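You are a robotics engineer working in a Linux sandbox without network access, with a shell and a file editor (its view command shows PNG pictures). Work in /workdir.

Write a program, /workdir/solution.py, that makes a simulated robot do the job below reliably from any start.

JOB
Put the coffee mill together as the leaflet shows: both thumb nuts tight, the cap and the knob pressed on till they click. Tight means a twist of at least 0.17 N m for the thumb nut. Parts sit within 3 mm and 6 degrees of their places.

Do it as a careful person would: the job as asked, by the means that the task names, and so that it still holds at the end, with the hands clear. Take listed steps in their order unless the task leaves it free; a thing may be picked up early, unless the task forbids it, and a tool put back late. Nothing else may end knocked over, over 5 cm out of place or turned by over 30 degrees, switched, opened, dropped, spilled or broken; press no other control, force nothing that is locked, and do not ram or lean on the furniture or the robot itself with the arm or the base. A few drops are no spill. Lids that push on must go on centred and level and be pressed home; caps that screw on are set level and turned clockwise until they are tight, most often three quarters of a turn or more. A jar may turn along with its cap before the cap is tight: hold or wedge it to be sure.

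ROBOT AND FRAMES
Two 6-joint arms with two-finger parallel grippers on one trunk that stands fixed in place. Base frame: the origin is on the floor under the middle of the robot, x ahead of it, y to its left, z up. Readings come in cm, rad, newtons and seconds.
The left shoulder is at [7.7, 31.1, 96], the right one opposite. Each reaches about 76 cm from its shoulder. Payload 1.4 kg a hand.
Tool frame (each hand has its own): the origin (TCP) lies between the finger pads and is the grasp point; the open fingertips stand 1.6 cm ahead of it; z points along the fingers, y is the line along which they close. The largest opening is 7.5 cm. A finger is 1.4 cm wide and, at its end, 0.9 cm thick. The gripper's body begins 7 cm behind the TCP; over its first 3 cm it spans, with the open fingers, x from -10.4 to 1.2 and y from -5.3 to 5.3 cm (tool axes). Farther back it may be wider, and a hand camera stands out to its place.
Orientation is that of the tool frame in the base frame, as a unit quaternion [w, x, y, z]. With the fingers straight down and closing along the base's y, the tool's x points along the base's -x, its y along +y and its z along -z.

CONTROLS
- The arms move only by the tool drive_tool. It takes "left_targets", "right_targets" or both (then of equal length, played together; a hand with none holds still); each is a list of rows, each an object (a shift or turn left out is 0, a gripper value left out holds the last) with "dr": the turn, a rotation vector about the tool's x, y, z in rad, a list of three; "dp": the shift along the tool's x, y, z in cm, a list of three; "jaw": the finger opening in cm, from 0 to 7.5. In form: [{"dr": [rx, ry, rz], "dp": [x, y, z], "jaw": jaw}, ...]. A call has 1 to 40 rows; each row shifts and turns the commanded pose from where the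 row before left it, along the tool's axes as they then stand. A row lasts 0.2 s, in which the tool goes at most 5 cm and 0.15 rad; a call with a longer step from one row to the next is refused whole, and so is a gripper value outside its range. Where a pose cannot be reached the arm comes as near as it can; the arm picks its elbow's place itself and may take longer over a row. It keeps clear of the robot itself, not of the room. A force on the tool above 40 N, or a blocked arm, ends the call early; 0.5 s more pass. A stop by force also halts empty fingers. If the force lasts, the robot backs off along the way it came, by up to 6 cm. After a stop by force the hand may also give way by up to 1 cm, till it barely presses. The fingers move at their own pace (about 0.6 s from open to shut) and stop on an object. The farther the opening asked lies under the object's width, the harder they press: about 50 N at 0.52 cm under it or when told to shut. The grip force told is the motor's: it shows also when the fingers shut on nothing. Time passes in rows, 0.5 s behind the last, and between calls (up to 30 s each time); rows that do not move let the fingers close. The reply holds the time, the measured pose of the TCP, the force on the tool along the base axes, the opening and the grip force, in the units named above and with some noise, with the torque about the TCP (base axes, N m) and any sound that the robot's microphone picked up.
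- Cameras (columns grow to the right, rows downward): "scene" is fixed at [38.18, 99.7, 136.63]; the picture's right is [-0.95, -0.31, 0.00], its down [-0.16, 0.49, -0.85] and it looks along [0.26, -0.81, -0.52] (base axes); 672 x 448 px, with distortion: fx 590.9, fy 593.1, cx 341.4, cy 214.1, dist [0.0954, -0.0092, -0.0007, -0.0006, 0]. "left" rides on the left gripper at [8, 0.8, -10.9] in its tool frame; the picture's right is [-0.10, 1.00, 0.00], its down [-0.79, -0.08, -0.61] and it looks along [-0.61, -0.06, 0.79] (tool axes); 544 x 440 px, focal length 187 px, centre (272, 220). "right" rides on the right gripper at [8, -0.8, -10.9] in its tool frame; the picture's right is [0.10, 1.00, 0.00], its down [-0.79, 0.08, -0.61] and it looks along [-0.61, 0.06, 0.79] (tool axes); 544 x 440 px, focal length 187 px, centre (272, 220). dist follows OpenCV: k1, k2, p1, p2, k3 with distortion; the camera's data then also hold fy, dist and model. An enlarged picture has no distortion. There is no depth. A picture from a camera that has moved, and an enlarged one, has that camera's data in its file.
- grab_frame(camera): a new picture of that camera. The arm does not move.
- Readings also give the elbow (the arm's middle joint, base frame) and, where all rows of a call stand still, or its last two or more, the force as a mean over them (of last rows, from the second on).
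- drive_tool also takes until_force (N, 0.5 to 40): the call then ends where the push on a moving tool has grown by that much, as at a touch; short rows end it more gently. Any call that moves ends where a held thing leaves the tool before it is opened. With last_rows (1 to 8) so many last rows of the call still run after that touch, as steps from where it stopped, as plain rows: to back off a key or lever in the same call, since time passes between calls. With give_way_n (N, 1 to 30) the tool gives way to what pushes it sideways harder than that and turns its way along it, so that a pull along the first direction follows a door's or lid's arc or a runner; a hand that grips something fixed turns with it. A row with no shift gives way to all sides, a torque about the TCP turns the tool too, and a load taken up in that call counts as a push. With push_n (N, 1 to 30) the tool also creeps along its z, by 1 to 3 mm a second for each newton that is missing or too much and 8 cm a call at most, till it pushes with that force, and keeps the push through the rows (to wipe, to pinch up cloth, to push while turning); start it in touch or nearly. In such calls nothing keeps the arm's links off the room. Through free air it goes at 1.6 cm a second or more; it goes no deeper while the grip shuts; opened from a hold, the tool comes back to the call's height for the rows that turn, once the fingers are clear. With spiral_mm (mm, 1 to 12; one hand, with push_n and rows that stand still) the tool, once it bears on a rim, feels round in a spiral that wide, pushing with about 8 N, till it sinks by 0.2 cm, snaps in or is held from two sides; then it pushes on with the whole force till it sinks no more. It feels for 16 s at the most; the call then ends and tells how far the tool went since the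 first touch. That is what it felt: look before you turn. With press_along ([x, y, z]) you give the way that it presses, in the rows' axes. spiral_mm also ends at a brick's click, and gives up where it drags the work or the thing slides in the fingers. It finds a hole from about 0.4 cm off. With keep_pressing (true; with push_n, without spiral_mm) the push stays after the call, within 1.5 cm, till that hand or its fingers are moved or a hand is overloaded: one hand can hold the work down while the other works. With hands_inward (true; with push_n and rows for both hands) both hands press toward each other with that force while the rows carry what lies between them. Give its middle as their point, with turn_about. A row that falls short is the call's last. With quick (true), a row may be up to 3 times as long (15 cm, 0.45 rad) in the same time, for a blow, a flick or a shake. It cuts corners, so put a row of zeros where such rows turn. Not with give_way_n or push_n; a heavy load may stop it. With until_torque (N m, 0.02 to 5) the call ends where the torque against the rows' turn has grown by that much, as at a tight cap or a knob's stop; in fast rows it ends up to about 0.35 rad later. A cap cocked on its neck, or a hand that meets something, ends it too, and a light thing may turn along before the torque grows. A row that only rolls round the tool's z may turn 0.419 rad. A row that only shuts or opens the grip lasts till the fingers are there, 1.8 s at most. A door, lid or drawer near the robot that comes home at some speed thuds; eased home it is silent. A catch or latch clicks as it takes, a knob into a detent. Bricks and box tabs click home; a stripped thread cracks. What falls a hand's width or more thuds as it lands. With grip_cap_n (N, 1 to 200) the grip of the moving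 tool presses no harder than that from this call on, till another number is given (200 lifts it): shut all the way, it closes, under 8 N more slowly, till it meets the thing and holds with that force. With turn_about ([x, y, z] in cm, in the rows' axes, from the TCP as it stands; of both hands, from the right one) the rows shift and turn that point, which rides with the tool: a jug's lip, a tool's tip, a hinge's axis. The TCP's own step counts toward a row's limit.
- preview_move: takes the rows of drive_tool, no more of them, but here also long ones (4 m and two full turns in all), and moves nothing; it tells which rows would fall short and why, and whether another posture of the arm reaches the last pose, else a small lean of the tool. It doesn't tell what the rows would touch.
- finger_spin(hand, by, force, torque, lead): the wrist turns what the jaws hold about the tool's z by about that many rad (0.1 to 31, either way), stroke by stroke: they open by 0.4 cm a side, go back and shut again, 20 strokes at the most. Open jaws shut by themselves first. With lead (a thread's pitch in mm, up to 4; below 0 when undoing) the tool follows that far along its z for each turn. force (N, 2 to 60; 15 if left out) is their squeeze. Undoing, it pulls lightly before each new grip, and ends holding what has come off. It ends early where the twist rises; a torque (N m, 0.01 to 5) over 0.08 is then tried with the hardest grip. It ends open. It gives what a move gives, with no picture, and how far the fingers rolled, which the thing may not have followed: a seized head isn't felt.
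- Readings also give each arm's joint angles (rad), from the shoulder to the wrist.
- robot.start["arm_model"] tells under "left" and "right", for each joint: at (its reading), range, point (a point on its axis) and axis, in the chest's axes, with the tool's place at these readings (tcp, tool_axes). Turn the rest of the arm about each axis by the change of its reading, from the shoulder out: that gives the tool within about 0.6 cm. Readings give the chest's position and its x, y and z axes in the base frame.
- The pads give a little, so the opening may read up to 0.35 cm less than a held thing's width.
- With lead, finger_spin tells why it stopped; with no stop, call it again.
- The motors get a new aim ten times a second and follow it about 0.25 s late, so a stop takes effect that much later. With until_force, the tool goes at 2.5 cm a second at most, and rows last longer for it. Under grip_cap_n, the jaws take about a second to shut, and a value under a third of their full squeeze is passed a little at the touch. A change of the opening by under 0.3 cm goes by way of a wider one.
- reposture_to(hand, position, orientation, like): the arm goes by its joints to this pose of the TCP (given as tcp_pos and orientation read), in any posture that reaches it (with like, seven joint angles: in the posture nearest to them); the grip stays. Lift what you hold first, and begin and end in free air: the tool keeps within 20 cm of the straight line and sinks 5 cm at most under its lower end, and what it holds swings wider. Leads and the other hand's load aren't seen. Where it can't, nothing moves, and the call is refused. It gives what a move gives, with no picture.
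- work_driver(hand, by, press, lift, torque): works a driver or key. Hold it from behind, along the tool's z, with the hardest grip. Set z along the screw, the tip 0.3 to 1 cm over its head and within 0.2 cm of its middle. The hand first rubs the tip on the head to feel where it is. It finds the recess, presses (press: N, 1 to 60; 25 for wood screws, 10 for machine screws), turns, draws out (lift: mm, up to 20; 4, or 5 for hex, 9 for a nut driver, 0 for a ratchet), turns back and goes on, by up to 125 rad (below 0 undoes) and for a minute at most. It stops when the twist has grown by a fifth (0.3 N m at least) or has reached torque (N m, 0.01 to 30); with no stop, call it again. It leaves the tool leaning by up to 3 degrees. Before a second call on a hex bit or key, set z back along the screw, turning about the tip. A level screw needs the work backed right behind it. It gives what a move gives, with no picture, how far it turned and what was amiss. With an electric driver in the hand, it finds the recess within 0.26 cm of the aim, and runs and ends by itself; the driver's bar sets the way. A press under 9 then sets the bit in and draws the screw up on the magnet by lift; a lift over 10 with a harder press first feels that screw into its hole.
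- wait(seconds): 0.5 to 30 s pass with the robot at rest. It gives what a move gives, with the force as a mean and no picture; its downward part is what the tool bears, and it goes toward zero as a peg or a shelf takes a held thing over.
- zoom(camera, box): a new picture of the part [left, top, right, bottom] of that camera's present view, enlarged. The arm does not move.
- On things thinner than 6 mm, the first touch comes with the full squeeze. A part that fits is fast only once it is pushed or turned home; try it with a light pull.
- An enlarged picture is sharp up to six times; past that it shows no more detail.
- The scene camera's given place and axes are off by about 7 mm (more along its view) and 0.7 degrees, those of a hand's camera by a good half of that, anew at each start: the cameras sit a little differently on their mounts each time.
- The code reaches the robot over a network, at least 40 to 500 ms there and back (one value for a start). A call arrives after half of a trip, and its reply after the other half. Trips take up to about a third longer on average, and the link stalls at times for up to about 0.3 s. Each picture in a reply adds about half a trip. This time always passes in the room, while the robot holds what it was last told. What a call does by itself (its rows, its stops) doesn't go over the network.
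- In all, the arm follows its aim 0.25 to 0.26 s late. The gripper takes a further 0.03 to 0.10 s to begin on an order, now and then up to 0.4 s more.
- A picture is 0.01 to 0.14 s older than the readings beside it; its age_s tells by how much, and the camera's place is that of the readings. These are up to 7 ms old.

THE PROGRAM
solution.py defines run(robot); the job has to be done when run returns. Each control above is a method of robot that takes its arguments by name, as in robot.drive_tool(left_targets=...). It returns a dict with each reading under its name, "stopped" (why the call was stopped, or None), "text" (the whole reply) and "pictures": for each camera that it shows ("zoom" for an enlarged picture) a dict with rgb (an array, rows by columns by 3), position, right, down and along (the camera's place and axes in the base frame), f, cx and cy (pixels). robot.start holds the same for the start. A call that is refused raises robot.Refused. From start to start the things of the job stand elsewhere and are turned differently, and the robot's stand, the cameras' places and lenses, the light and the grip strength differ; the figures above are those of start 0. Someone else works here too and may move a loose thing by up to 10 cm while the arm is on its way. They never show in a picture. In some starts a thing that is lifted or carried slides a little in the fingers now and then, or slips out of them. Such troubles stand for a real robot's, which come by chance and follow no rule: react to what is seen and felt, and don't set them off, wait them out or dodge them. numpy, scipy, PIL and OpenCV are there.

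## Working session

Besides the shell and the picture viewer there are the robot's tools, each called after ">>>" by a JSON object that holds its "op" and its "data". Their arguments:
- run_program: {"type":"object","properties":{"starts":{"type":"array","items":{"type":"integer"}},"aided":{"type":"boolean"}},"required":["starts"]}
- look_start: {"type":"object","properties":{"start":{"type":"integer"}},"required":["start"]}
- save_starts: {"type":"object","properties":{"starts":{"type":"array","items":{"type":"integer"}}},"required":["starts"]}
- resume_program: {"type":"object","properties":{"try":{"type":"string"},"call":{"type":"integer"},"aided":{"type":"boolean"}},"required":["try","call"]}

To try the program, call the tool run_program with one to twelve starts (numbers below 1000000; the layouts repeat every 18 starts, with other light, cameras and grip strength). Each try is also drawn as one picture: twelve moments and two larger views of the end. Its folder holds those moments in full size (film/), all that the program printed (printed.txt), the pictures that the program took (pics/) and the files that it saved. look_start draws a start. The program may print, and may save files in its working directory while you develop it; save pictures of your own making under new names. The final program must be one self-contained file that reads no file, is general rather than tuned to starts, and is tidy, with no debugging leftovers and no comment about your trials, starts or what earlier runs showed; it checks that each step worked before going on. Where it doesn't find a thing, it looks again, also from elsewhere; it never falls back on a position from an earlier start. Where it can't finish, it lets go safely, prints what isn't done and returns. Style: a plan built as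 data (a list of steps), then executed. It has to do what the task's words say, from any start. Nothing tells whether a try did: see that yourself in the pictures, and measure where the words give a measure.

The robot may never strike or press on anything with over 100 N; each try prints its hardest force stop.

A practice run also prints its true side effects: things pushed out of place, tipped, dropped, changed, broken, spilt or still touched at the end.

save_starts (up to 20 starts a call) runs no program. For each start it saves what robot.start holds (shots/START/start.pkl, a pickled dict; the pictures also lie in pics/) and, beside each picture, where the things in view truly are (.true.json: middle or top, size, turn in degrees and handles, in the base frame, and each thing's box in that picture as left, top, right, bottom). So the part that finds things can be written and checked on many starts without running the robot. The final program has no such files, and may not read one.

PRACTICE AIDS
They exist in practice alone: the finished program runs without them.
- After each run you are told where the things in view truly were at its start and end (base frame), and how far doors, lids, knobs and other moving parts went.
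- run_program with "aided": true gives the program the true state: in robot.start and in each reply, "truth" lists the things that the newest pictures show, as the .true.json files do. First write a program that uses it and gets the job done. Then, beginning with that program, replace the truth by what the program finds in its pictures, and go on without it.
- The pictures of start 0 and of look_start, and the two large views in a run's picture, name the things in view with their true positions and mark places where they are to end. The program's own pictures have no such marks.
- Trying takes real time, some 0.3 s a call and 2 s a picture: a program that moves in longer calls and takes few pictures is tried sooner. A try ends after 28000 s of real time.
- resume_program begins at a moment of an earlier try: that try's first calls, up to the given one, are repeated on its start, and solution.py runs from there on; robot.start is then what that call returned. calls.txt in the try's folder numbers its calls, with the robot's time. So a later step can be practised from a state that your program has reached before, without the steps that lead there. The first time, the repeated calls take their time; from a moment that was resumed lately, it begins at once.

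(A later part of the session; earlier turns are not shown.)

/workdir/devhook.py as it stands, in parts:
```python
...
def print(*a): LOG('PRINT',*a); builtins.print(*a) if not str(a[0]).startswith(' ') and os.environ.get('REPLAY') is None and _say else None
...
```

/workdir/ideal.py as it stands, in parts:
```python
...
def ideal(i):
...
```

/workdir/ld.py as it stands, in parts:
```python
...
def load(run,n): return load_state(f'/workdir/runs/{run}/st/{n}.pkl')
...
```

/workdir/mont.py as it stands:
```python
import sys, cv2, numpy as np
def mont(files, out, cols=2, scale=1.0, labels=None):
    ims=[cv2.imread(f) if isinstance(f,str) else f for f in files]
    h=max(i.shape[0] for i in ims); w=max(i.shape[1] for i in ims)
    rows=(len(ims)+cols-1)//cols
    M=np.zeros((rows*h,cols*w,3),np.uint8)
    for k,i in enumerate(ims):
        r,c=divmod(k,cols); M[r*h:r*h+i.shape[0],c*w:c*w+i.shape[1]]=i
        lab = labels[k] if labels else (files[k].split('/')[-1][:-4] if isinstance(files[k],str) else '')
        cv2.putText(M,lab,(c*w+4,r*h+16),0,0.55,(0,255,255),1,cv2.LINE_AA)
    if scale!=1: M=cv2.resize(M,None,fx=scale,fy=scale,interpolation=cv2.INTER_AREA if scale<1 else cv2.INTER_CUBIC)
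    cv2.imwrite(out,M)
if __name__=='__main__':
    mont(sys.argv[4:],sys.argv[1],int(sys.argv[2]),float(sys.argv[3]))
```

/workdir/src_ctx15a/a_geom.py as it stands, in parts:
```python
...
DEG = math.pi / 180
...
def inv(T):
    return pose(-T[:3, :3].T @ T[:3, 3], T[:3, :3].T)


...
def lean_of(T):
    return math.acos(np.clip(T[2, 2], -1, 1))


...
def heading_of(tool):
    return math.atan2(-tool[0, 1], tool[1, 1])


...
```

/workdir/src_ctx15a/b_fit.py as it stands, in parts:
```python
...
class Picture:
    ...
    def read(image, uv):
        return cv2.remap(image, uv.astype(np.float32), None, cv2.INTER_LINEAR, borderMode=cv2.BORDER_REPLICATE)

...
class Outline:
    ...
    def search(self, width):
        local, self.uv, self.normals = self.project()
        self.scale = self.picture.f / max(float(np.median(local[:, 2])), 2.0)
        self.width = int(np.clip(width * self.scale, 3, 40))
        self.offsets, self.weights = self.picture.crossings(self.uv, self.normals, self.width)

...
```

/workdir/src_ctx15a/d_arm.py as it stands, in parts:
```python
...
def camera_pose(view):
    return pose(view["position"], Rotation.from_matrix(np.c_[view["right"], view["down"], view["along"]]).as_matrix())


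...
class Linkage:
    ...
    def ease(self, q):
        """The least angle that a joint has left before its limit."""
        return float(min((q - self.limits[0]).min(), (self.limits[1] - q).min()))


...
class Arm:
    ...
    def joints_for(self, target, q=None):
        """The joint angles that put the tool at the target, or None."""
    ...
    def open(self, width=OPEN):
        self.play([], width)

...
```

View /tmp/a.png

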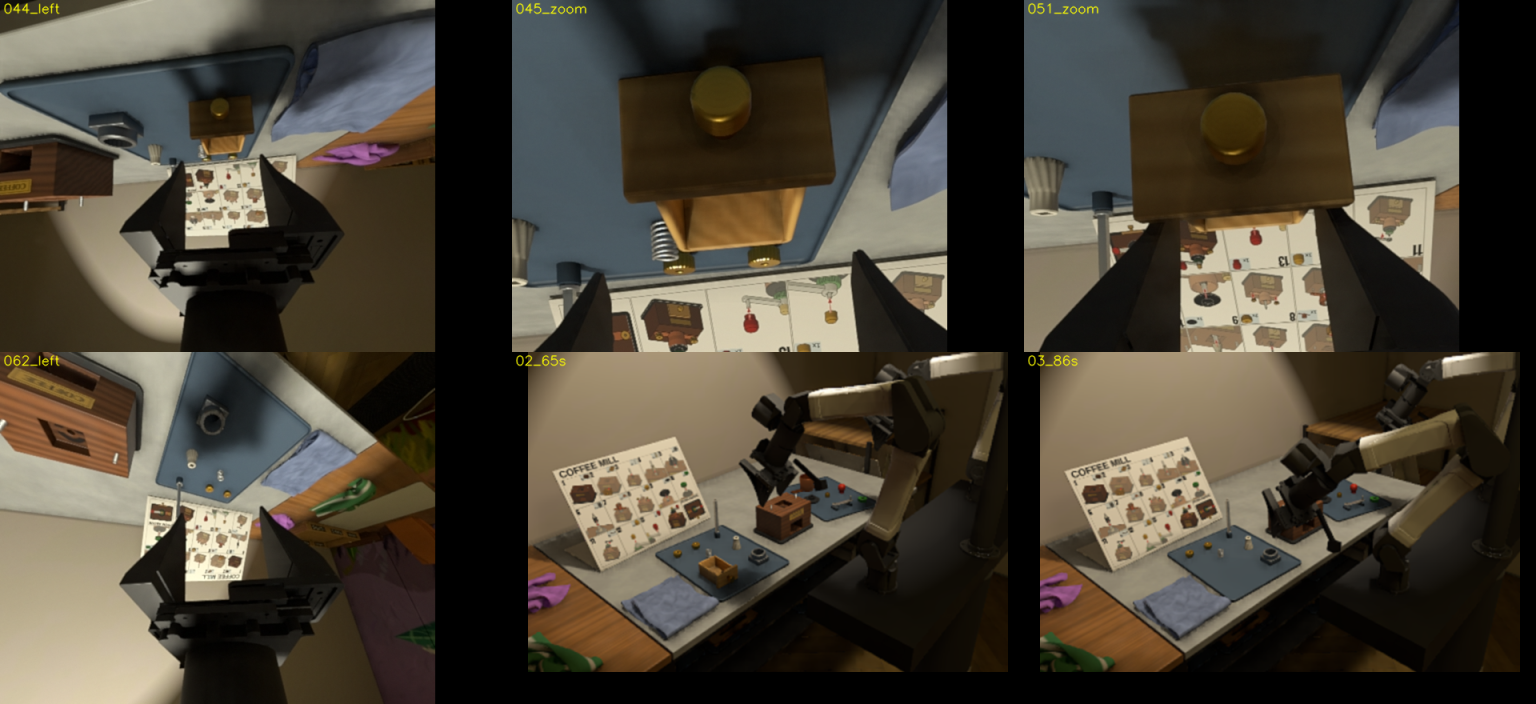

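```bash
cd /workdir; P=runs/040_start148/pics; python - <<'E'
import cv2
from mont import mont
P='runs/040_start148/pics/'
names='220_zoom 221_zoom 226_zoom 265_zoom 266_zoom 271_zoom 279_zoom 282_zoom 284_zoom 286_zoom 290_zoom 291_zoom 302_zoom 303_zoom 310_zoom 320_zoom 392_zoom 533_zoom 557_zoom 570_zoom'.split()
mont([cv2.imread(P+n+'.png')[::-1,::-1].copy() for n in names],'/tmp/a.png',5,0.62,names)
E
```

```text
(no output)
```

View /tmp/a.png

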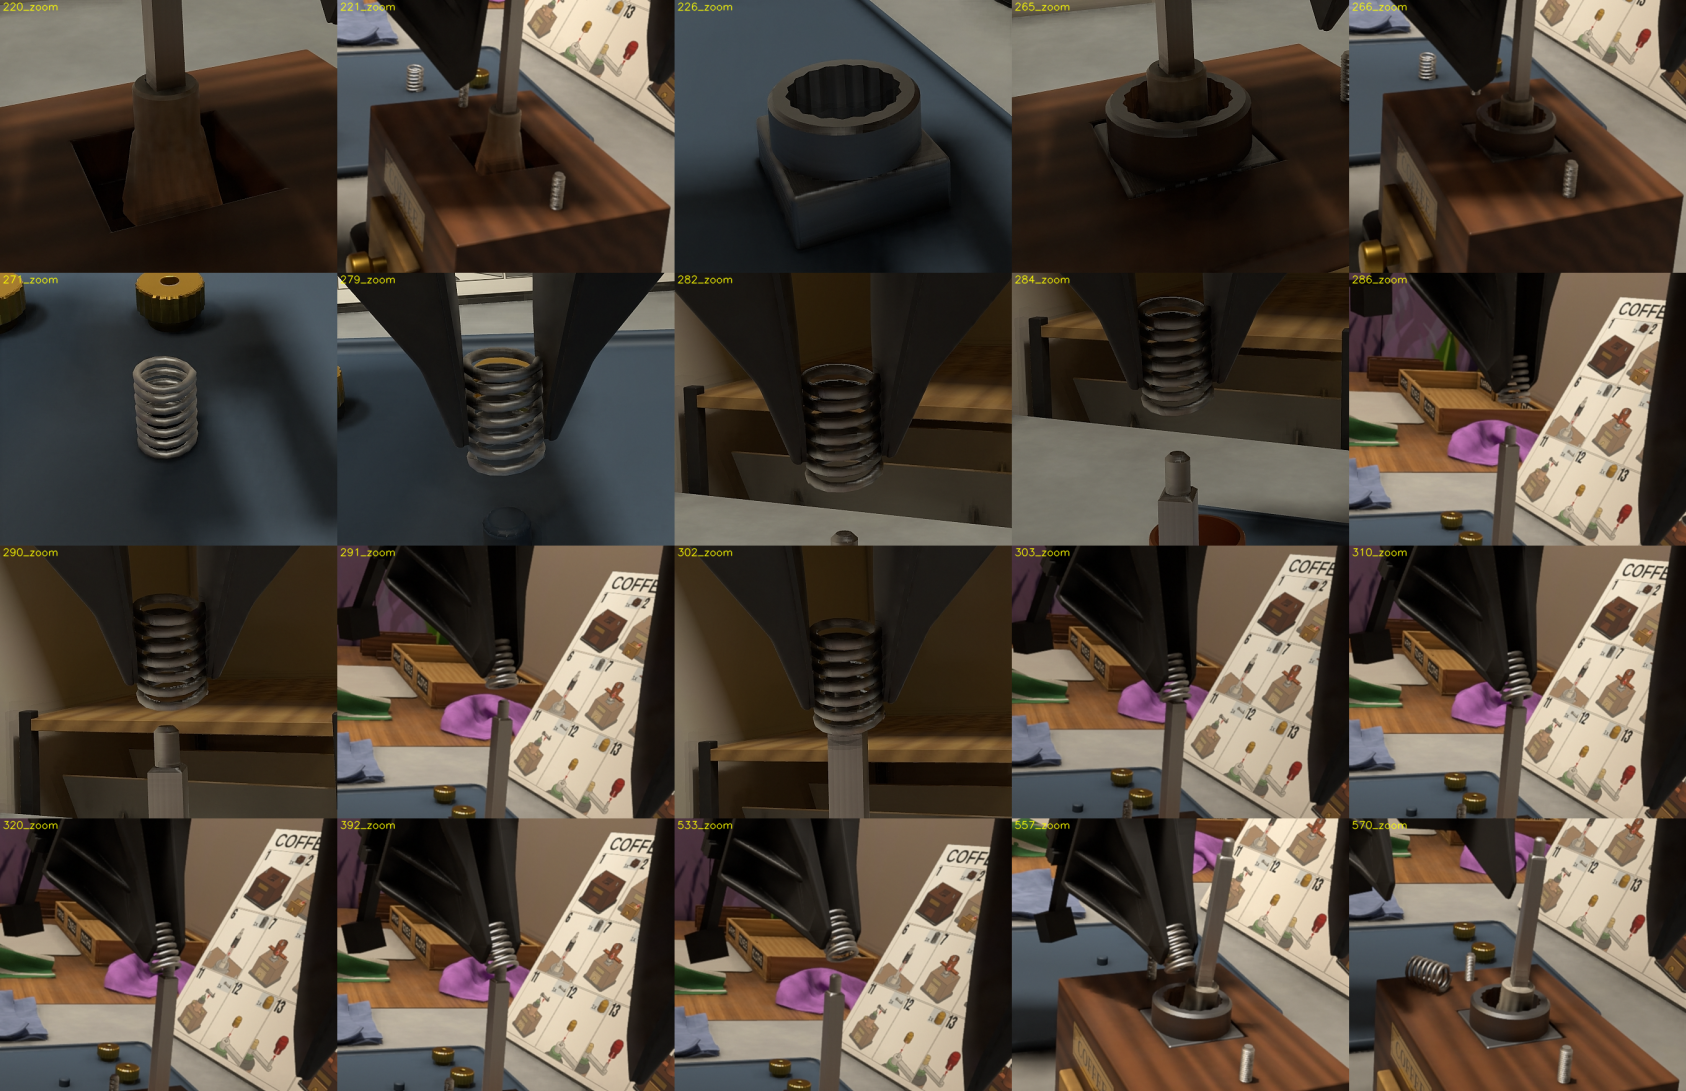

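```bash
cd /workdir; grep -n "inhand" devmore.py | cut -c1-420; python - <<'E'
import glob,re
for run in sorted(glob.glob('runs/039_*')+glob.glob('runs/032_*')+glob.glob('runs/031_*')):
    out=[];on=False
    for l in open(run+'/log.txt'):
        if 'STEP' in l: on='coil spring' in l
        if not on: continue
        m=re.search(r'(inspect|sight).*inhand \[([^\]]*)\]',l)
        if m:
            v=[float(x) for x in m.group(2).split()]; out.append(f'{m.group(1)[0]}{v[3]:.0f}/{v[2]:.1f}')
        if 'feed' in l: out.append('['+l.split('feed')[1].split()[0]+']')
        if 'PRINT' in l: out.append('!!')
    print(run[5:],' '.join(out)[:170])
E
```

```text
67:def inhand(arm):
70:def _ins(s,r,arm,*a,**k): LOG('  inspect',round(_last['fit'].match(arm.held),2),'inhand',inhand(arm)); overlay(_last['fit'].outlines,'inspect')
74:    f=_last['fit']; LOG('  sight',{b.name:[round(float(t.mean()),2) for t in v] for b,v in f.support.items()},'inhand',inhand(arm),'part',inmill(s,arm.held.world),'guide',inmill(s,s.guide(step).world)); overlay(f.outlines,'sight')
031_start100 i1/0.2 i-0/0.2 s-1/0.2 s0/0.2 [0.13]
031_start101 i2/-0.1 i-1/0.1 s-2/0.0 s1/-0.0 [0.02]
031_start102 i-1/0.1 i2/0.1 s2/0.1 s1/0.1 [0.12]
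031_start103 i2/0.0 i-0/0.0 s-1/0.0 s1/0.1 [7.31] s1/0.1 [0.12]
031_start105 i2/-0.1 i-0/-0.1 s-1/-0.1 s2/-0.1 [0.05]
031_start107 i-1/-0.1 i12/-0.8 s11/-0.5 s-0/-0.5 [-0.12]
031_start90 i8/0.2 i12/0.2 s10/0.2 s-1/0.2 [6.17] s1/0.2 [6.15] s2/0.2 [6.16]
031_start93 i2/0.1 i0/0.1 s0/0.1 s-0/0.1 s0/0.1 [0.03]
031_start95 i1/0.0 i-0/-0.0 s-1/0.0 s0/-0.0 [0.13]
031_start96 i13/0.1 i2/-0.3 s-2/-0.1 s1/-0.1 [7.32] s1/-0.1 [7.28] s3/-0.1 [7.36] s2/-0.1 [6.08]
031_start97 i17/-0.1 i-15/-0.4 s-15/-0.4 s-1/-0.4 [0.16]
031_start98 i14/0.4 i-1/-0.2 s2/-0.2 s-1/-0.0 [5.76] s1/0.0 [5.67] s1/0.0 [5.84]
032_start108 i16/0.2 i5/-0.4 s5/-0.4 s-4/-0.2 [7.26] s3/-0.3 [6.34] s0/-0.3 [6.47]
032_start109 i-0/0.0 i2/-0.0 s1/0.0 s1/-0.0 [0.05]
032_start110 i1/0.1 i-1/0.2 s-1/0.1 s0/0.1 [0.10]
032_start112 i2/-0.2 i1/-0.2 s1/-0.2 s0/-0.2 [0.09]
032_start114 
032_start116 i14/0.9 i-11/-0.1 s-11/-0.1 s0/-0.1 [7.22] s1/-0.2 [0.06]
032_start117 i1/0.1 i0/0.2 s-0/0.2 s0/0.2 [0.10]
032_start119 i-1/0.1 i3/0.1 s2/0.1 s1/0.1 [0.03]
032_start120 i-1/-0.6 i1/-0.6 s0/-0.6 s1/-0.6 [-0.01]
032_start122 i16/-0.1 i-13/-0.2 s-14/-0.2 s1/-0.2 [0.00]
032_start123 i16/0.2 i5/0.1 s6/0.1 s-4/0.1 [6.33] s-0/0.0 [6.11] s1/0.0 [6.05]
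032_start124 i2/-0.0 i2/0.0 s1/0.0 s0/0.0 [-0.03]
039_start125 i2/0.1 i-0/0.2 s0/0.1 s-0/0.1 [0.03]
039_start126 i2/0.2 i-0/0.2 s-1/0.3 s1/0.2 [0.03]
039_start127 i2/0.1 i-1/0.1 s-1/0.1 s1/0.1 [0.01]
039_start128 i1/-0.1 i-0/-0.1 s-1/-0.1 s0/-0.1 [0.01]
039_start129 i2/-0.1 i10/-0.6 s11/-0.4 s-1/-0.2 [-0.12]
039_start130 i2/-0.2 i0/-0.1 s-0/-0.1 s0/-0.1 [0.10]
039_start131 i2/0.1 i-1/0.1 s-1/0.1 s-0/0.1 [0.09]
039_start132 i4/0.2 i-0/0.1 s-0/0.1 s-0/0.1 [7.19] s0/0.1 [-0.03]
039_start133 i16/0.1 i4/0.1 s4/0.1 s-1/0.1 [8.46] s1/0.1 [8.40] s0/0.1 [8.50] s1/0.1 [6.41]
039_start134 i14/0.8 i-11/0.1 s-11/0.1 !! i0/-0.0 i2/0.1 i1/0.1 s-1/0.2 s1/0.1 [7.27] s1/0.1 [0.08]
039_start135 i1/0.1 i-0/0.1 s0/0.1 s0/0.1 [7.22] s1/0.1 [0.06]
039_start136 i12/-0.2 i-2/-0.2 s-4/-0.3 s-3/-0.2 [0.14]
```

```bash
cd /workdir; cat src/b_fit.py
```

```text
# ---------------------------------------------------------------- fitting shapes to pictures

def spread(shift, turn):
    """Information matrix for standard deviations of shift (cm) and turn (degrees) along a body's own axes."""
    return np.diag(np.r_[np.broadcast_to(shift, 3), np.broadcast_to(turn, 3) * DEG] ** -2.0)


class Body:
    """A pose in its parent's frame, or in the base frame, with an optional shape."""

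    def __init__(self, name, shape=None, T=None, parent=None):
        self.name, self.shape, self.parent = name, shape, parent
        self.T = np.eye(4) if T is None else T

    def chain(self):
        return [self] + (self.parent.chain() if self.parent else [])

    @property
    def world(self):
        return self.parent.world @ self.T if self.parent else self.T

    @property
    def place(self):
        return self.world[:3, 3]

    def attach(self, parent):
        T = self.world
        self.parent, self.T = parent, inv(parent.world) @ T if parent else T


class Picture:
    """An undistorted picture taken by a camera body, with its colour gradients."""

    def __init__(self, data, camera):
        self.camera, self.rgb, self.f = camera, data["rgb"], float(data["f"])
        self.centre = np.array([data["cx"] - 0.5, data["cy"] - 0.5])
        self.size = np.array(self.rgb.shape[1::-1])
        self.smooth = cv2.GaussianBlur(self.rgb.astype(np.float32), (0, 0), 0.8)
        self.gx = cv2.Sobel(self.smooth, -1, 1, 0, scale=1 / 8)
        self.gy = cv2.Sobel(self.smooth, -1, 0, 1, scale=1 / 8)
        self.grain = float(np.quantile(np.linalg.norm(self.gx[::3, ::3], axis=2), 0.3))
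        self.maps = {}

    def pixels(self, local):
        return self.centre + self.f * local[..., :2] / np.maximum(local[..., 2:], 0.5)

    def project(self, points):
        return self.pixels(apply(inv(self.camera.world), points))

    def inside(self, uv, margin=3):
        return ((uv > margin) & (uv < self.size - 1 - margin)).all(-1)

    @staticmethod
    def read(image, uv):
        return cv2.remap(image, uv.astype(np.float32), None, cv2.INTER_LINEAR, borderMode=cv2.BORDER_REPLICATE)

    def strength(self, rise, brightness):
        ratio = np.maximum(rise, 0) / (1.2 * self.grain + 0.25 + 0.008 * brightness)
        return ratio ** 2 / (ratio ** 2 + 2)

    def crossings(self, uv, normals, width):
        """The sharp edges along short lines through the points: their offsets and strengths."""
        steps = np.arange(-width - 3, width + 4)
        line = uv[:, None] + steps[:, None] * normals[:, None]
        side = 1.5 * normals[:, None, ::-1] * [1, -1]
        gx, gy = (sum(self.read(g, line + k * side) for k in (-1, 0, 1)) / 3 for g in (self.gx, self.gy))
        nx, ny = normals.T[:, :, None, None].astype(np.float32)
        across = np.linalg.norm(gx * nx + gy * ny, axis=2)
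        along = np.linalg.norm(gy * nx - gx * ny, axis=2)[:, 3:-3]
        mid, before, after = across[:, 3:-3], across[:, 2:-4], across[:, 4:-2]
        rise = mid - np.minimum(across[:, :-6], across[:, 6:]) - 1.2 * along
        weight = self.strength(rise, self.read(self.smooth, line[:, 3:-3]).mean(2)) * ((mid >= before) & (mid > after))
        weight *= self.inside(line[:, 3:-3], 1) * (0.4 + 0.6 * mid / (mid.max(1, keepdims=True) + 1e-6))
        offset = steps[3:-3] + np.clip(0.5 * (before - after) / np.minimum(before - 2 * mid + after, -1e-6), -0.5, 0.5)
        best = np.argsort(-weight, axis=1)[:, :5]
        return np.take_along_axis(offset, best, 1), np.take_along_axis(weight, best, 1)

    def edge_maps(self, slack):
        """For eight directions, how strong an edge lies within slack pixels of each pixel."""
        if not self.maps:
            xx, xy, yy = (self.gx ** 2).sum(2), (self.gx * self.gy).sum(2), (self.gy ** 2).sum(2)
            size = np.sqrt(xx + yy)
            rise = size - cv2.morphologyEx(size, cv2.MORPH_OPEN, np.ones((7, 7), np.uint8))
            strong = self.strength(0.7 * rise, self.smooth.mean(2))
            angle = np.arctan2(2 * xy, xx - yy)
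            self.maps[0] = [(255 * strong * np.clip(4 * np.cos(angle - k * math.pi / 4) - 2.6, 0, 1)).astype(np.uint8)
                            for k in range(8)]
        if slack not in self.maps:
            disc = cv2.getStructuringElement(cv2.MORPH_ELLIPSE, (2 * slack + 1,) * 2)
            self.maps[slack] = [cv2.blur(cv2.dilate(layer, disc), (slack | 1,) * 2) for layer in self.maps[0]]
        return np.asarray(self.maps[slack])

    def near_edge(self, uv, radius):
        """Which of the pixels have a clear edge within the radius."""
        distance = cv2.distanceTransform((self.edge_maps(1).max(0) < 150).astype(np.uint8), cv2.DIST_L2, 3)
        return distance[tuple(np.clip(uv, 0, self.size - 1).astype(int).T[::-1])] < radius


class Outline:
    """Points spread evenly over those edges of a body that a picture should show."""

    def __init__(self, picture, body, others=(), count=250):
        self.picture, self.body = picture, body
        shape, eye = body.shape, picture.camera.place
        view = inv(picture.camera.world) @ body.world
        ends = shape.points[shape.edges_from(inv(view)[:3, 3])]
        depths = apply(view, ends)[..., 2:]
        ends = ends + (ends[:, ::-1] - ends) * np.clip((4 - depths) / (np.abs(depths[:, ::-1] - depths) + 1e-9), 0, 1)
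        uv = picture.pixels(apply(view, ends))
        lengths = np.linalg.norm(uv[:, 1] - uv[:, 0], axis=1) * (depths > 4).any(1)[:, 0]
        lengths *= ((uv.max(1) > 0) & (uv.min(1) < picture.size)).all(1)
        total = np.cumsum(lengths) + 1e-9
        marks = np.arange(0.5, total[-1], max(2.5, total[-1] / (4 * count)))
        which = np.searchsorted(total, marks)
        a, b = ends[which, 0], ends[which, 1]
        points = a + ((total[which] - marks) / lengths[which])[:, None] * (b - a)
        keep = np.flatnonzero(picture.inside(picture.pixels(apply(view, points))))
        for other in [body] + [o for o in others if o is not body]:
            if len(keep):
                back = inv(other.world)
                keep = keep[~other.shape.hides(apply(back, eye), apply(back @ body.world, points[keep]))]
        if len(keep) > count:
            keep = keep[np.linspace(0, len(keep) - 1, count).astype(int)]
        self.points = points[keep]
        self.tangents = ((b - a) / np.linalg.norm(b - a, axis=1, keepdims=True))[keep]

    def __len__(self):
        return len(self.points)

    def project(self):
        view = inv(self.picture.camera.world) @ self.body.world
        local = apply(view, self.points)
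        uv = self.picture.pixels(local)
        run = self.picture.pixels(local + 0.01 * self.tangents @ view[:3, :3].T) - uv
        return local, uv, run[:, ::-1] * [1, -1] / (np.linalg.norm(run, axis=1, keepdims=True) + 1e-12)

    def search(self, width):
        local, self.uv, self.normals = self.project()
        self.scale = self.picture.f / max(float(np.median(local[:, 2])), 2.0)
        self.width = int(np.clip(width * self.scale, 3, 40))
        self.offsets, self.weights = self.picture.crossings(self.uv, self.normals, self.width)

    def misfit(self, sigma):
        """Per point, the softly chosen distance to an edge in pixels and the trust in it."""
        self.local, uv, _ = self.project()
        gaps = self.offsets - ((uv - self.uv) * self.normals).sum(1, keepdims=True)
        likely = self.weights * np.exp(-0.5 * (gaps / sigma) ** 2)
        total = likely.sum(1)
        return (likely * gaps).sum(1) / (total + 1e-9), total / (total + 0.15)

    def pull(self):
        """How each point's pixel distance changes with its position in the base frame."""
        depth = np.maximum(self.local[:, 2:], 0.5)
        back = -(self.normals * self.local[:, :2]).sum(1, keepdims=True) / depth
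        return self.picture.f / depth * np.c_[self.normals, back] @ self.picture.camera.world[:3, :3].T

    def jacobian(self, free):
        pull, points = self.pull(), apply(self.body.world, self.points)
        J = np.zeros((len(self), 6 * len(free)))
        for k, body in enumerate(free):
            sign = (body in self.body.chain()) - (body in self.picture.camera.chain())
            if sign:
                T = body.world
                J[:, 6 * k:6 * k + 6] = sign * np.c_[pull @ T[:3, :3], np.cross(points - T[:3, 3], pull) @ T[:3, :3]]
        return J

    def scores(self, shifts, slack):
        """Edge support for the body under each shift (base frame), with slack in cm."""
        local, _, normals = self.project()
        picture = self.picture
        maps = picture.edge_maps(int(np.clip(round(slack * picture.f / np.median(local[:, 2])), 1, 12)))
        layer = np.round(np.arctan2(normals[:, 1], normals[:, 0]) * 8 / math.pi).astype(int) % 8
        moves = (shifts @ picture.camera.world[:3, :3]).astype(np.float32)
        uv = picture.pixels(local.astype(np.float32) + moves[:, None])
        u, v = np.clip(uv + 0.5, 0, picture.size - 1).astype(int).transpose(2, 0, 1)
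        return (maps[layer, v, u] * picture.inside(uv, 1)).mean(1) / 255


class Fit:
    """Moves the free bodies until the edges of the seen ones match the pictures.

    views: (picture, body) pairs; priors: body -> (expected pose, information matrix);
    width: how far the edges may be off at first, in cm.
    """

    def __init__(self, views, priors, others=(), width=0.3):
        self.free = list(priors)
        self.covariance = np.linalg.inv(self.prior(priors)[0])
        for band in [w for w in (width, width / 3) if w > 0.1] + [0.06]:
            self.outlines = [o for o in (Outline(picture, body, others) for picture, body in views) if len(o) > 5]
            for outline in self.outlines:
                outline.search(band)
            for share in (0.5, 0.5, 0.35, 0.25, 0.18, 0.12):
                self.step(priors, share)
        self.support = {}
        for outline in self.outlines:
            trust = outline.misfit(self.noise(outline) + 0.3)[1]
            self.support.setdefault(outline.body, []).append(trust)

    @staticmethod
    def noise(outline):
        return math.hypot(0.5, 0.012 * outline.scale)

    def prior(self, priors):
        H, g = np.zeros((6 * len(self.free),) * 2), np.zeros(6 * len(self.free))
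        for k, body in enumerate(self.free):
            expected, information = priors[body]
            part = slice(6 * k, 6 * k + 6)
            H[part, part], g[part] = information, information @ to_twist(inv(body.T) @ expected)
        return H, g

    def step(self, priors, share):
        H, g = self.prior(priors)
        for outline in self.outlines:
            sigma = max(share * outline.width, self.noise(outline))
            gaps, trust = outline.misfit(sigma)
            J = outline.jacobian(self.free)
            weights = trust / sigma ** 2 * min(0.5, 40 / len(outline))
            H += J.T @ (J * weights[:, None])
            g += J.T @ (gaps * weights)
        self.covariance = np.linalg.inv(H)
        for body, change in zip(self.free, (self.covariance @ g).reshape(-1, 6)):
            body.T = body.T @ from_twist(change)

    def match(self, *bodies):
        """The share of the bodies' visible edges that were found, from 0 to about 0.85."""
        trust = np.concatenate([[]] + [trust for body in bodies for trust in self.support.get(body, [])])
        return float(trust.mean()) if len(trust) > 15 else 0.0

    def information(self, body):
        k = 6 * self.free.index(body)
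        return np.linalg.inv(self.covariance[k:k + 6, k:k + 6])


def best_of(body, starts, attempt, riders=()):
    """Tries a fit from each first pose of a body, and leaves it and the riders as the best one has them.

    attempt gives a score and a fit; so does this.
    """
    bodies, results = [body, *riders], []
    first = [rider.T for rider in riders]
    for start in starts:
        for each, T in zip(bodies, [start] + first):
            each.T = T
        results.append((*attempt(), [each.T for each in bodies]))
    score, fit, poses = max(results, key=lambda result: result[0], default=(0.0, None, [body.T] + first))
    for each, T in zip(bodies, poses):
        each.T = T
    return score, fit
```

```bash
cd /workdir; sed -n 67,69p devmore.py | cut -c1-300; python - <<'E'
import glob,re,collections
res=collections.defaultdict(list); tot=collections.Counter()
for run in sorted(glob.glob('runs/039_*')+glob.glob('runs/032_*')+glob.glob('runs/031_*')):
    cur=None;out=[];bad=False
    def flush():
        if cur and out:
            tot[cur]+=1
            if bad or sum(o[0]=='[' for o in out)>1: res[cur].append(run[5:8]+'_'+run[14:]+' '+' '.join(out)[:130])
    for l in open(run+'/log.txt'):
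        if 'STEP' in l:
            flush(); cur=l.split('STEP ')[1].strip(); out=[]; bad=False
            if cur.split()[0] not in('fit','press_on') or 'spring' in cur: cur=None
        m=re.search(r'(inspect|sight).*inhand \[([^\]]*)\]',l)
        if m:
            v=[float(x) for x in m.group(2).split()]; out.append(f'{m.group(1)[0]}{v[3]:.0f}/{v[2]:.1f}'); bad|=abs(v[3])>8
        if 'feed' in l: out.append('['+l.split('feed')[1].split()[0]+']')
        if 'PRINT' in l and 'put together' not in l: out.append('!!')
    flush()
for k,v in res.items():
    print('==',k,len(v),'of',tot[k]); print('\n'.join(v[:9]))
E
```

```text
def inhand(arm):
    p=arm.held; T=inv(pose(arm.T[:3,3],heading_of(arm.T)))@p.world; c=apply(inv(pose(arm.T[:3,3],heading_of(arm.T))),apply(arm.T,FINGER_CORNER))
    return np.r_[apply(T,p.kind.grip)-c,T[:2,2]/DEG,yaw_of(T)/DEG]
== fit spindle 2 of 36
031_101 i0/0.3 i10/-0.8 s5/-1.0 s-3/-1.3 [0.02]
032_119 i1/0.0 i1/-0.0 s-0/-0.0 s-0/-0.0 [1.77] s0/-0.1 [-0.12]
== fit ring burr 5 of 45
031_101 i-0/0.1 i0/0.1 s1/0.0 s-1/0.0 [1.54] s0/0.0 [1.54] s1/0.0 [1.63] s-0/0.0 [-0.05]
031_102 i1/-0.2 i1/-0.2 s1/-0.2 s0/-0.2 [1.56] s-1/-0.2 [1.52] s-0/-0.2 [1.58] s-0/-0.2 [-0.02]
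031_90 i-0/-0.1 i0/-0.1 s-0/-0.1 s1/-0.1 [1.54] s-1/-0.1 [-0.04]
032_119 i0/-0.1 i1/-0.1 s1/-0.1 s0/-0.1 [1.56] s0/-0.1 [-0.09]
039_134 i9/-0.2 !!
== fit thumb nut 19 of 93
031_101 i0/-0.0 i0/-0.0 s0/-0.0 s0/-0.0 [0.71] s2/-0.0 [-0.08] i0/0.0
031_101 i1/-0.0 i0/-0.0 s0/-0.0 s0/-0.1 [0.02] i-12/-0.3 s1/-0.1 s1/-0.1 s1/-0.1 s1/-0.1 s1/-0.1 !!
031_102 i-0/0.0 i0/0.1 s0/0.0 s0/0.0 [0.74] s0/0.0 [0.75] s0/0.0 [0.03] i0/0.1
031_102 i0/-0.0 i-0/0.2 s-2/0.2 s4/0.3 [1.09] s1/0.2 [1.11] s0/0.3 s1/0.4 [1.28] s0/0.4 [1.22] s1/0.3 [1.20] s-0/0.4 [1.18] !! i-2/0.1
031_102 i1/0.1 i-0/0.1 s-0/0.0 s1/0.1 [0.84] s0/0.1 [0.08] i-0/0.1
031_103 i1/-0.0 i0/-0.0 s1/-0.1 s1/-0.1 [0.87] s0/-0.0 [0.12] i-0/-0.0
031_105 i3/-0.2 s3/-0.2 s0/-0.3 [0.49] s0/-0.3 [0.32] s-1/-0.3 [0.65] s-0/-0.2 [0.44] s1/-0.3 [0.59] s-0/-0.3 [0.36] s0/-0.3 [0.50] !! i1/
031_90 i-1/0.1 i0/0.1 s0/0.1 s0/0.1 [0.72] s0/0.0 [0.74] s0/0.1 [0.08] i0/0.1
031_95 i1/0.1 i1/0.1 s1/0.0 s0/0.0 [0.73] s0/0.0 [0.07] i9/0.6 !!
== fit hopper cover 1 of 39
031_107 i0/0.1 i-1/0.1 s-0/0.1 s-2/0.1 [0.72] s-2/0.1 [-0.00]
== fit hopper 2 of 40
031_90 i0/0.1 i0/0.1 s0/0.1 s-0/-0.1 [0.55] s-3/-0.1 [0.72] s6/-0.4 [0.03]
039_136 i-0/-0.1 i0/-0.1 s1/-0.1 s0/-0.1 [1.52] s1/-0.1 [-0.03]
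== press_on crank knob 2 of 34
031_98 i-0/0.1 i-2/0.1 s-2/0.0 s-2/0.1 [1.36] s-2/0.1 [-0.20] s-3/0.1
039_125 i1/-0.2 i-2/-0.2 s-3/-0.2 s-1/-0.2 [1.15] s-0/-0.2 [1.07] s-0/-0.2 [1.05] s-0/-0.2 [1.23] s-1/-0.2 [-0.29] s-0/-0.2 s0/-0.2
== press_on spindle cap 2 of 37
032_112 i1/0.1 i-1/0.0 s-1/0.0 s0/0.1 [0.61] s-0/0.0 [-0.12] i0/0.0 s0/0.0
032_123 i-1/0.1 i1/0.1 s1/0.1 s0/0.1 [0.57] s-0/0.1 [-0.16] i-0/0.1 s-1/0.1
== fit grounds cup 1 of 37
039_132 i-0/0.0 i0/0.0 s0/0.0 s0/0.0 [3.72] s0/0.0 [0.01]
== fit cone burr 1 of 38
039_132 i-1/0.1 i-1/0.1 s-0/0.1 s-0/0.1 [11.55] s0/0.1 [11.65] s-0/0.1 [-0.01] s0/0.1 s0/0.1
```

```bash
cd /workdir; python - <<'E'
import cv2,json
from mont import mont
mont(['runs/040_start145/film.png'],'/tmp/b.png',1,1.0)
E
awk '{printf "%s:%s:%s ",$1,$2,substr($4,1,1)}' runs/040_start144/calls.txt | cut -c700-2300
```

```text
120.4:d 72:121.3:r 73:122.3:d 74:123.1:d 75:123.2:g 76:123.5:z 77:123.7:z 78:124.0:g 79:128.4:d 80:128.5:g 81:129.5:d 82:130.3:d 83:131.6:d 84:133.0:d 85:134.4:d 86:135.8:d 87:137.4:d 88:138.4:d 89:139.6:d 90:140.8:d 91:140.9:g 92:141.2:z 93:141.6:z 94:142.8:w 95:142.8:z 96:143.1:g 97:149.6:d 98:149.7:g 99:149.9:z 100:151.1:r 101:152.5:d 102:153.9:d 103:154.7:d 104:155.5:d 105:156.3:d 106:157.1:d 107:157.9:d 108:158.7:d 109:159.5:d 110:161.1:d 111:162.4:d 112:162.5:z 113:167.8:d 114:168.1:g 115:168.3:z 116:169.2:g 117:169.3:z 118:169.5:z 119:170.6:d 120:171.4:d 121:172.2:d 122:173.0:d 123:174.6:d 124:174.7:g 125:174.8:z 126:175.0:z 127:176.1:d 128:177.7:d 129:177.8:g 130:177.9:z 131:178.1:z 132:179.3:d 133:180.7:d 134:180.8:g 135:181.0:z 136:181.1:z 137:182.3:d 138:183.1:d 139:183.9:r 140:185.5:d 141:185.6:g 142:185.7:z 143:185.8:z 144:187.0:d 145:187.8:d 146:188.7:d 147:189.5:d 148:190.9:d 149:197.7:d 150:198.8:d 151:198.9:g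 152:199.0:z 153:199.2:z 154:200.4:d 155:201.2:d 156:202.0:d 157:202.8:d 158:204.0:d 159:210.9:d 160:212.3:d 161:219.1:d 162:220.5:d 163:220.6:g 164:220.7:z 165:220.8:z 166:222.1:d 167:222.9:d 168:223.7:d 169:224.5:d 170:225.3:d 171:226.2:d 172:226.9:d 173:227.8:d 174:228.6:d 175:229.4:d 176:230.6:d 177:237.4:d 178:238.8:d 179:238.9:g 180:239.1:z 181:239.2:z 182:240.4:d 183:241.3:d 184:242.2:d 185:243.0:d 186:243.8:d 187:244.6:d 188:245.4:d 189:246.3:d 190:247.1:d 191:247.9:d 192:249.1:d 193:255.9:d 194:257.1:d 195:258.4:r 196:259.4:d 197:259.7:g 198:260.0:z 199:261.1:g 200:261.3:z 201:261.4:z 202:263.1:d 203:264.0:d 204:264.9:d 205:266.3:d 206:266.4:g 2
```

View /workdir/runs/040_start145/film.png

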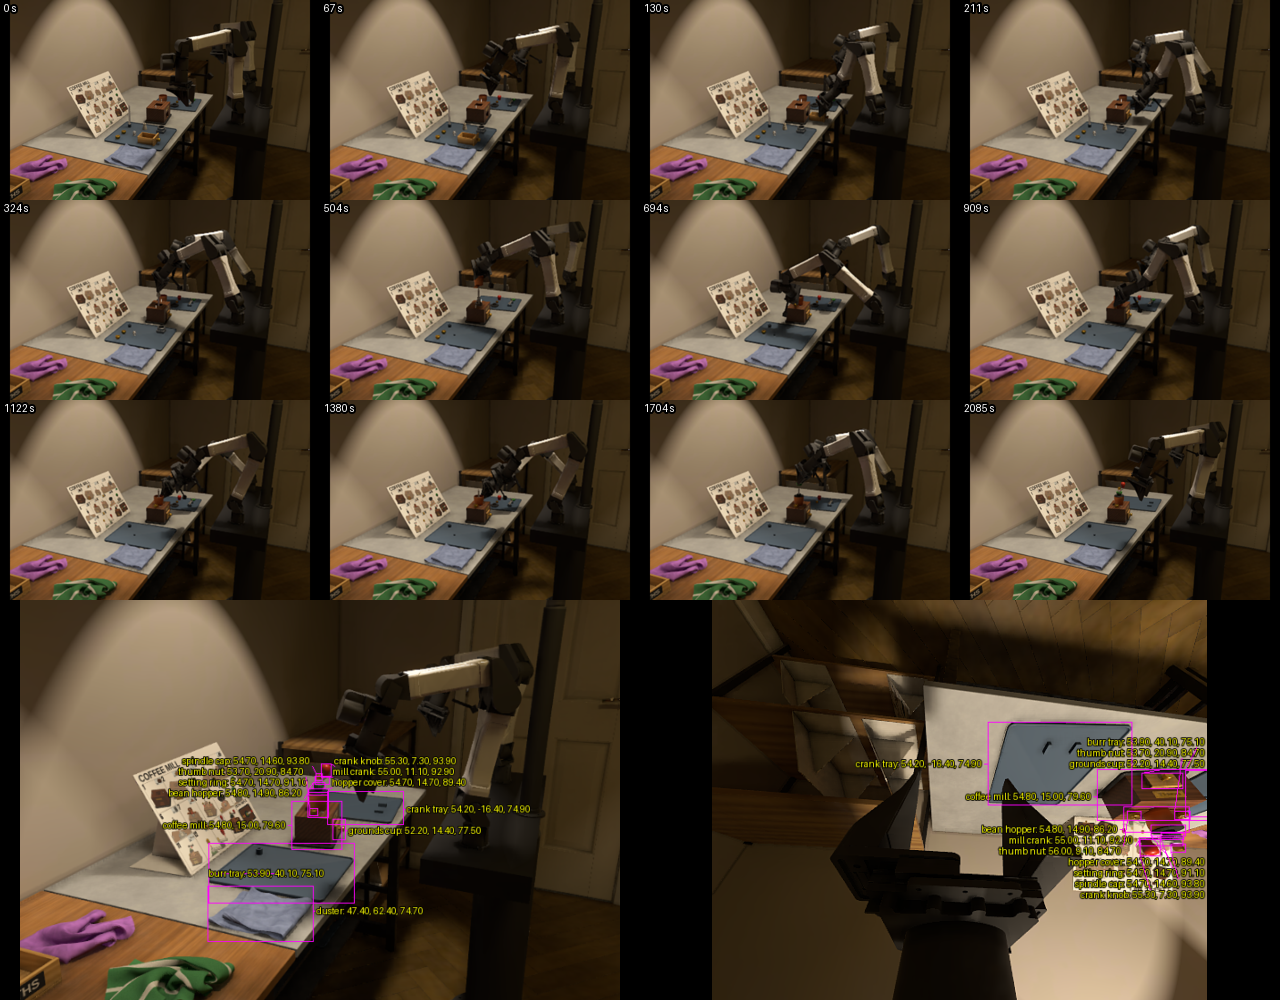

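```bash
cd /workdir; grep -l "out of reach" runs/0[23]*/log.txt; grep -h "TEXT.*out of reach" runs/0[23]*/log.txt | cut -c1-260 | head; for r in 139 145; do echo == $r; python - <<E
rows=[l.split() for l in open('runs/040_start$r/calls.txt') if l[0].isdigit()]
s=''.join({'drive_tool':'d','grab_frame':'g','zoom':'z','wait':'w','reposture_to':'R'}.get(r[3],'?') for r in rows)
for i in range(300,1000,100): print(i+1,rows[i][1],s[i:i+100])
E
done; head -3 runs/040_start145/calls.txt; python - <<'E'
import pickle,numpy as np
s=pickle.load(open('shots/0/start.pkl','rb')); print(np.round(s['arm_model']['right']['range'],2))
E
```

```text
runs/025_start25/log.txt
[392 791s]    TEXT ["left hand out of reach, approached as far as the arm can: row 1 (row 1: the arm can't take that pose from this posture; short by 0.0 cm and 0.087 rad)"] None
[414 835s]    TEXT ["left hand out of reach, approached as far as the arm can: row 1 (row 1: the arm can't take that pose from this posture; short by 0.0 cm and 0.052 rad)"] None
== 139
301 388.0 RddddgzzdddddddddddddgzzgRdgzddddzdddddRdddgzddddddddzdRdgzgzgzzRdgzzddddddddzdddddgzzgdgzdddgzddRdd
401 522.0 RddRddRddRddRddRdgzdRgzddRddRddRddRddRddRddRdgzdRgzddRddRddRddRddRddRdgzdRdddddddddddddddRgzddRdgzdR
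501 779.4 dddddddddddddddRdddddddddddddddddRddgzzgdgzzzzzzzzzdgzRddddddzddgzRdddddddgzdRdgzddddzddgzgzgzzddRdg
601 939.3 zzdddddddzdddddgzzgdgzddddRgzddddRddddRddgzzgdgzddddddgzddRddRddRddddRddddRdgzdgwgzddRddddRddddRdddd
701 1151.7 RdgzdgzddRddddRddddRddddRdgzddddddddddddddRgzdddgzdRdddddddddddddRgzdddgzdRdddddddddddddRddddddddddd
801 1347.1 ddddddgzzgdRdgzdddddzdRdgzgzgzzdRdgzzdddddddddddddgzzgddgzRdddddzwzddddRdddgzRdgzzddgzRddddddddzddgz
901 1506.5 gzgzzdRdgzzddddddddddddgzzgRddgzdddddRdzddgzgzgzzddgzzdddddddddgzzdddddgzzgRddgzRddddddzwzddddRdddgz
== 145
301 484.7 zddddzwzdRdgwgzgzgzzRddgzzdddddddddddddgzzgdgzRdddddddzdgzgzzdgzzddddddzdddRddgzzgdgzdddgzddRddRddRd
401 655.6 dRddRddRddRdgwgzdRgzddRddRddRddRddRddRddRdgzdRgzddRddRdddRddRddRddRddRdgzdRdddddddddddddddRddddddddd
501 925.5 ddddddddRddgzzgdgzdddddzddgzRdddddddgzdRdgzdddddzddgzgzgzzRdgzzdddddddzdddddgzzgdgwgzdddddgwgzddddRd
601 1090.3 dgzzgdgwgzdddddgzddRddddRddddRddddRdgwgzdgzddRddddRddddRddddRdgzdgwgzddRddddRddddRddddRdgzdgzddRdddd
701 1335.0 RddddRddddRdgzdgzddRddddRddddRdddddRdgzdgzddRdgzdddddddddddRgzdddgwgzdRddddddddddgzddRdgzddddddddddd
801 1550.8 RddddddddddddddgzzgdRdgzdddddzwzdRdgzgzgzzdRdgzzddddddddddddddddddgzzgddgzRdddddzdRdgzgzgzzddgzzdddd
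901 1721.2 ddddddddRddgzzgddgwgzddddzdRdgzgzgzzddRdgzzddddddddgzzdgzzdgzzddddddgzzgddgzRdddddzwzdRdgzgzgzzdgzzd
1 1.3 s reposture_to
2 4.6 s drive_tool
3 5.0 s zoom
[[-2.58  3.02]
 [-1.54  2.06]
 [ 0.    0.  ]
 [ 0.03  3.05]
 [-1.54  1.54]
 [ 0.03  3.11]
 [-2.06  2.06]]
```

```bash
cd /workdir; export OMP_NUM_THREADS=1; cat > /tmp/j.py <<'E'
exec(open('/workdir/ideal.py').read())
import json
b=ideal(1)
for run,lo,hi in (('040_start139',330,830),('040_start145',360,860)):
    print(run)
    rows=[l.split() for l in open(f'/workdir/runs/{run}/calls.txt') if l[0].isdigit()]
    gs=[r for r in rows if r[3] in('grab_frame','zoom')]
    fs=sorted([f for f in glob.glob(f'/workdir/runs/{run}/pics/*.json') if not f.split('/')[-1].startswith('000')],key=lambda f:int(f.split('/')[-1].split('_')[0]))
    assert len(gs)==len(fs),(len(gs),len(fs))
    for r,f in zip(gs,fs):
        n=f.split('/')[-1][:-5]
        if lo<int(r[0])<hi and 'right' in n:
            d=json.load(open(f)); arm=b.right
            T=camera_pose(d)@inv(arm.mount); q=arm.joints_for(T)
            print(r[0],n,T[:3,3],'head %.0f tilt %.0f'%(heading_of(T)/DEG,180-lean_of(T)/DEG),None if q is None else q, None if q is None else round(arm.linkage.ease(q),2))
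E
python /tmp/j.py
```

```text
040_start139
358 396_right [32.99  1.95 98.25] head 39 tilt 41 [0.9  0.09 1.83 0.51 1.69 0.18] 1.03
580 630_right [34.82 -9.93 81.81] head 29 tilt 41 [ 0.62  0.17  2.51 -0.25  1.63  0.11] 0.54
591 642_right [50.86  8.47 89.82] head 76 tilt 42 [ 0.63  0.93  0.9   0.69  1.13 -0.57] 0.51
593 644_right [50.86  8.48 89.83] head 76 tilt 42 [ 0.63  0.93  0.9   0.69  1.13 -0.57] 0.51
600 651_right [50.85  8.32 88.75] head 77 tilt 43 [ 0.62  0.94  0.93  0.66  1.1  -0.59] 0.54
616 667_right [50.04  5.4  90.81] head 79 tilt 42 [ 0.58  0.83  1.03  0.71  1.07 -0.64] 0.64
619 670_right [50.04  5.39 90.81] head 79 tilt 42 [ 0.58  0.83  1.03  0.71  1.07 -0.64] 0.64
621 672_right [48.69  4.26 90.6 ] head 65 tilt 62 [ 0.55  0.54  1.78 -0.19  1.07 -0.3 ] 1.03
628 679_right [51.06  7.78 87.2 ] head 99 tilt 62 [ 0.49  1.01  0.99  0.56  0.59 -0.93] 0.55
642 694_right [46.4   6.4  87.59] head 30 tilt 61 [ 0.79  0.55  1.91 -0.38  1.8   0.14] 1.14
645 697_right [46.4   6.4  87.59] head 30 tilt 61 [ 0.79  0.55  1.91 -0.38  1.8   0.14] 1.14
647 699_right [48.74  4.37 90.64] head 65 tilt 62 [ 0.55  0.54  1.78 -0.19  1.06 -0.3 ] 1.02
655 707_right [51.07  7.75 87.1 ] head 100 tilt 62 [ 0.49  1.03  0.97  0.59  0.59 -0.95] 0.55
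677 730_right [50.    8.51 86.78] head 30 tilt 61 [ 0.77  0.69  1.71 -0.32  1.77  0.13] 1.22
680 733_right [50.94  7.63 86.84] head 99 tilt 62 [ 0.49  1.01  1.01  0.55  0.59 -0.94] 0.55
682 736_right [50.96  7.6  86.87] head 99 tilt 62 [ 0.49  1.01  1.01  0.55  0.59 -0.94] 0.55
703 758_right [50.01  8.53 86.59] head 30 tilt 61 [ 0.77  0.7   1.71 -0.32  1.77  0.14] 1.21
706 761_right [50.97  7.64 86.75] head 99 tilt 62 [ 0.49  1.02  1.    0.56  0.59 -0.94] 0.55
727 783_right [49.98  8.48 86.43] head 30 tilt 61 [ 0.77  0.7   1.71 -0.32  1.77  0.13] 1.22
744 800_right [51.04  7.7  86.57] head 99 tilt 62 [ 0.49  1.03  0.99  0.56  0.59 -0.95] 0.55
749 805_right [49.95  8.45 86.37] head 31 tilt 61 [ 0.76  0.7   1.72 -0.33  1.76  0.13] 1.21
767 824_right [50.96  7.74 86.5 ] head 99 tilt 62 [ 0.49  1.02  1.    0.55  0.59 -0.94] 0.55
772 829_right [50.04  8.53 86.48] head 30 tilt 61 [ 0.76  0.7   1.71 -0.33  1.76  0.13] 1.21
807 865_right [48.52  4.84 89.03] head 65 tilt 61 [ 0.56  0.58  1.79 -0.21  1.08 -0.3 ] 1.04
810 868_right [48.52  4.83 89.03] head 65 tilt 61 [ 0.56  0.58  1.79 -0.21  1.08 -0.3 ] 1.04
825 883_right [45.64 -6.68 98.44] head 79 tilt 42 [ 0.39  0.41  1.4   0.86  0.98 -0.84] 0.67
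040_start145
542 595_right [37.91 -9.53 82.29] head 33 tilt 49 [ 0.59  0.22  2.53 -0.47  1.6  -0.01] 0.52
554 607_right [54.97  9.27 90.45] head 69 tilt 48 [ 0.61  0.98  0.86  0.54  1.18 -0.47] 0.47
556 609_right [54.96  9.3  90.45] head 69 tilt 48 [ 0.61  0.98  0.86  0.54  1.18 -0.47] 0.47
561 614_right [55.16  9.13 89.58] head 69 tilt 48 [ 0.6   0.98  0.88  0.51  1.18 -0.48] 0.49
577 630_right [53.69  6.43 91.11] head 70 tilt 48 [ 0.57  0.84  1.07  0.49  1.15 -0.52] 0.68
580 633_right [53.69  6.42 91.1 ] head 70 tilt 48 [ 0.57  0.84  1.07  0.49  1.15 -0.52] 0.68
582 636_right [52.98  5.72 91.79] head 63 tilt 64 [ 0.55  0.64  1.6  -0.16  1.11 -0.33] 1.07
584 638_right [52.97  5.72 91.79] head 63 tilt 64 [ 0.55  0.64  1.6  -0.16  1.11 -0.33] 1.07
591 645_right [55.41  9.02 87.99] head 90 tilt 63 [ 0.5   1.04  0.97  0.32  0.72 -0.75] 0.58
593 647_right [55.42  9.01 87.99] head 90 tilt 63 [ 0.5   1.04  0.97  0.32  0.72 -0.75] 0.58
602 656_right [51.1   7.15 88.91] head 37 tilt 64 [ 0.71  0.64  1.75 -0.35  1.65  0.  ] 1.18
605 659_right [51.09  7.15 88.92] head 37 tilt 64 [ 0.71  0.64  1.75 -0.35  1.65  0.  ] 1.18
607 661_right [53.07  5.68 91.92] head 63 tilt 64 [ 0.54  0.64  1.59 -0.15  1.11 -0.33] 1.07
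609 663_right [53.1   5.67 91.89] head 63 tilt 64 [ 0.54  0.64  1.59 -0.15  1.11 -0.33] 1.07
616 670_right [55.46  9.06 87.82] head 90 tilt 63 [ 0.5   1.04  0.96  0.33  0.71 -0.75] 0.57
637 692_right [54.42  9.77 88.09] head 36 tilt 65 [ 0.71  0.79  1.52 -0.3   1.65  0.  ] 1.13
639 694_right [54.43  9.78 88.08] head 36 tilt 65 [ 0.71  0.79  1.52 -0.3   1.65  0.  ] 1.13
642 697_right [55.37  9.12 87.66] head 90 tilt 63 [ 0.5   1.04  0.97  0.33  0.72 -0.75] 0.58
663 719_right [54.42  9.74 88.16] head 36 tilt 65 [ 0.71  0.79  1.52 -0.3   1.65  0.  ] 1.13
666 722_right [55.4   9.03 87.54] head 90 tilt 63 [ 0.5   1.04  0.98  0.31  0.72 -0.75] 0.59
668 724_right [55.41  9.02 87.55] head 90 tilt 63 [ 0.5   1.04  0.98  0.31  0.72 -0.75] 0.59
689 746_right [54.49  9.79 88.1 ] head 36 tilt 65 [ 0.71  0.8   1.52 -0.3   1.66  0.01] 1.13
692 749_right [55.41  9.19 87.56] head 90 tilt 63 [ 0.5   1.05  0.97  0.32  0.72 -0.75] 0.58
713 771_right [54.35  9.66 87.86] head 36 tilt 64 [ 0.71  0.79  1.52 -0.29  1.65  0.  ] 1.13
716 774_right [55.44  9.08 87.38] head 90 tilt 63 [ 0.5   1.04  0.98  0.31  0.72 -0.75] 0.59
738 797_right [54.44  9.8  87.88] head 36 tilt 65 [ 0.71  0.8   1.53 -0.31  1.66  0.  ] 1.14
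741 800_right [55.32  9.2  87.35] head 90 tilt 63 [ 0.5   1.04  1.    0.29  0.72 -0.74] 0.61
747 807_right [54.39  9.72 87.73] head 36 tilt 64 [ 0.71  0.8   1.52 -0.3   1.66  0.  ] 1.13
761 821_right [55.35  9.15 87.38] head 90 tilt 63 [ 0.5   1.04  0.99  0.31  0.73 -0.75] 0.6
766 826_right [54.43  9.76 87.69] head 36 tilt 65 [ 0.71  0.8   1.53 -0.31  1.65  0.  ] 1.14
768 828_right [54.43  9.75 87.71] head 36 tilt 65 [ 0.71  0.8   1.53 -0.31  1.65  0.  ] 1.14
782 842_right [55.4   9.07 87.24] head 90 tilt 63 [ 0.5   1.05  0.98  0.31  0.72 -0.75] 0.59
788 848_right [54.4   9.68 88.01] head 36 tilt 65 [ 0.71  0.79  1.53 -0.31  1.66  0.  ] 1.14
816 877_right [53.09  6.41 89.84] head 63 tilt 64 [ 0.56  0.69  1.6  -0.21  1.12 -0.32] 1.09
819 880_right [53.08  6.4  89.85] head 63 tilt 64 [ 0.56  0.69  1.6  -0.21  1.12 -0.32] 1.09
836 898_right [49.53 -4.95 98.23] head 80 tilt 43 [ 0.4   0.53  1.24  0.84  1.01 -0.88] 0.69
```

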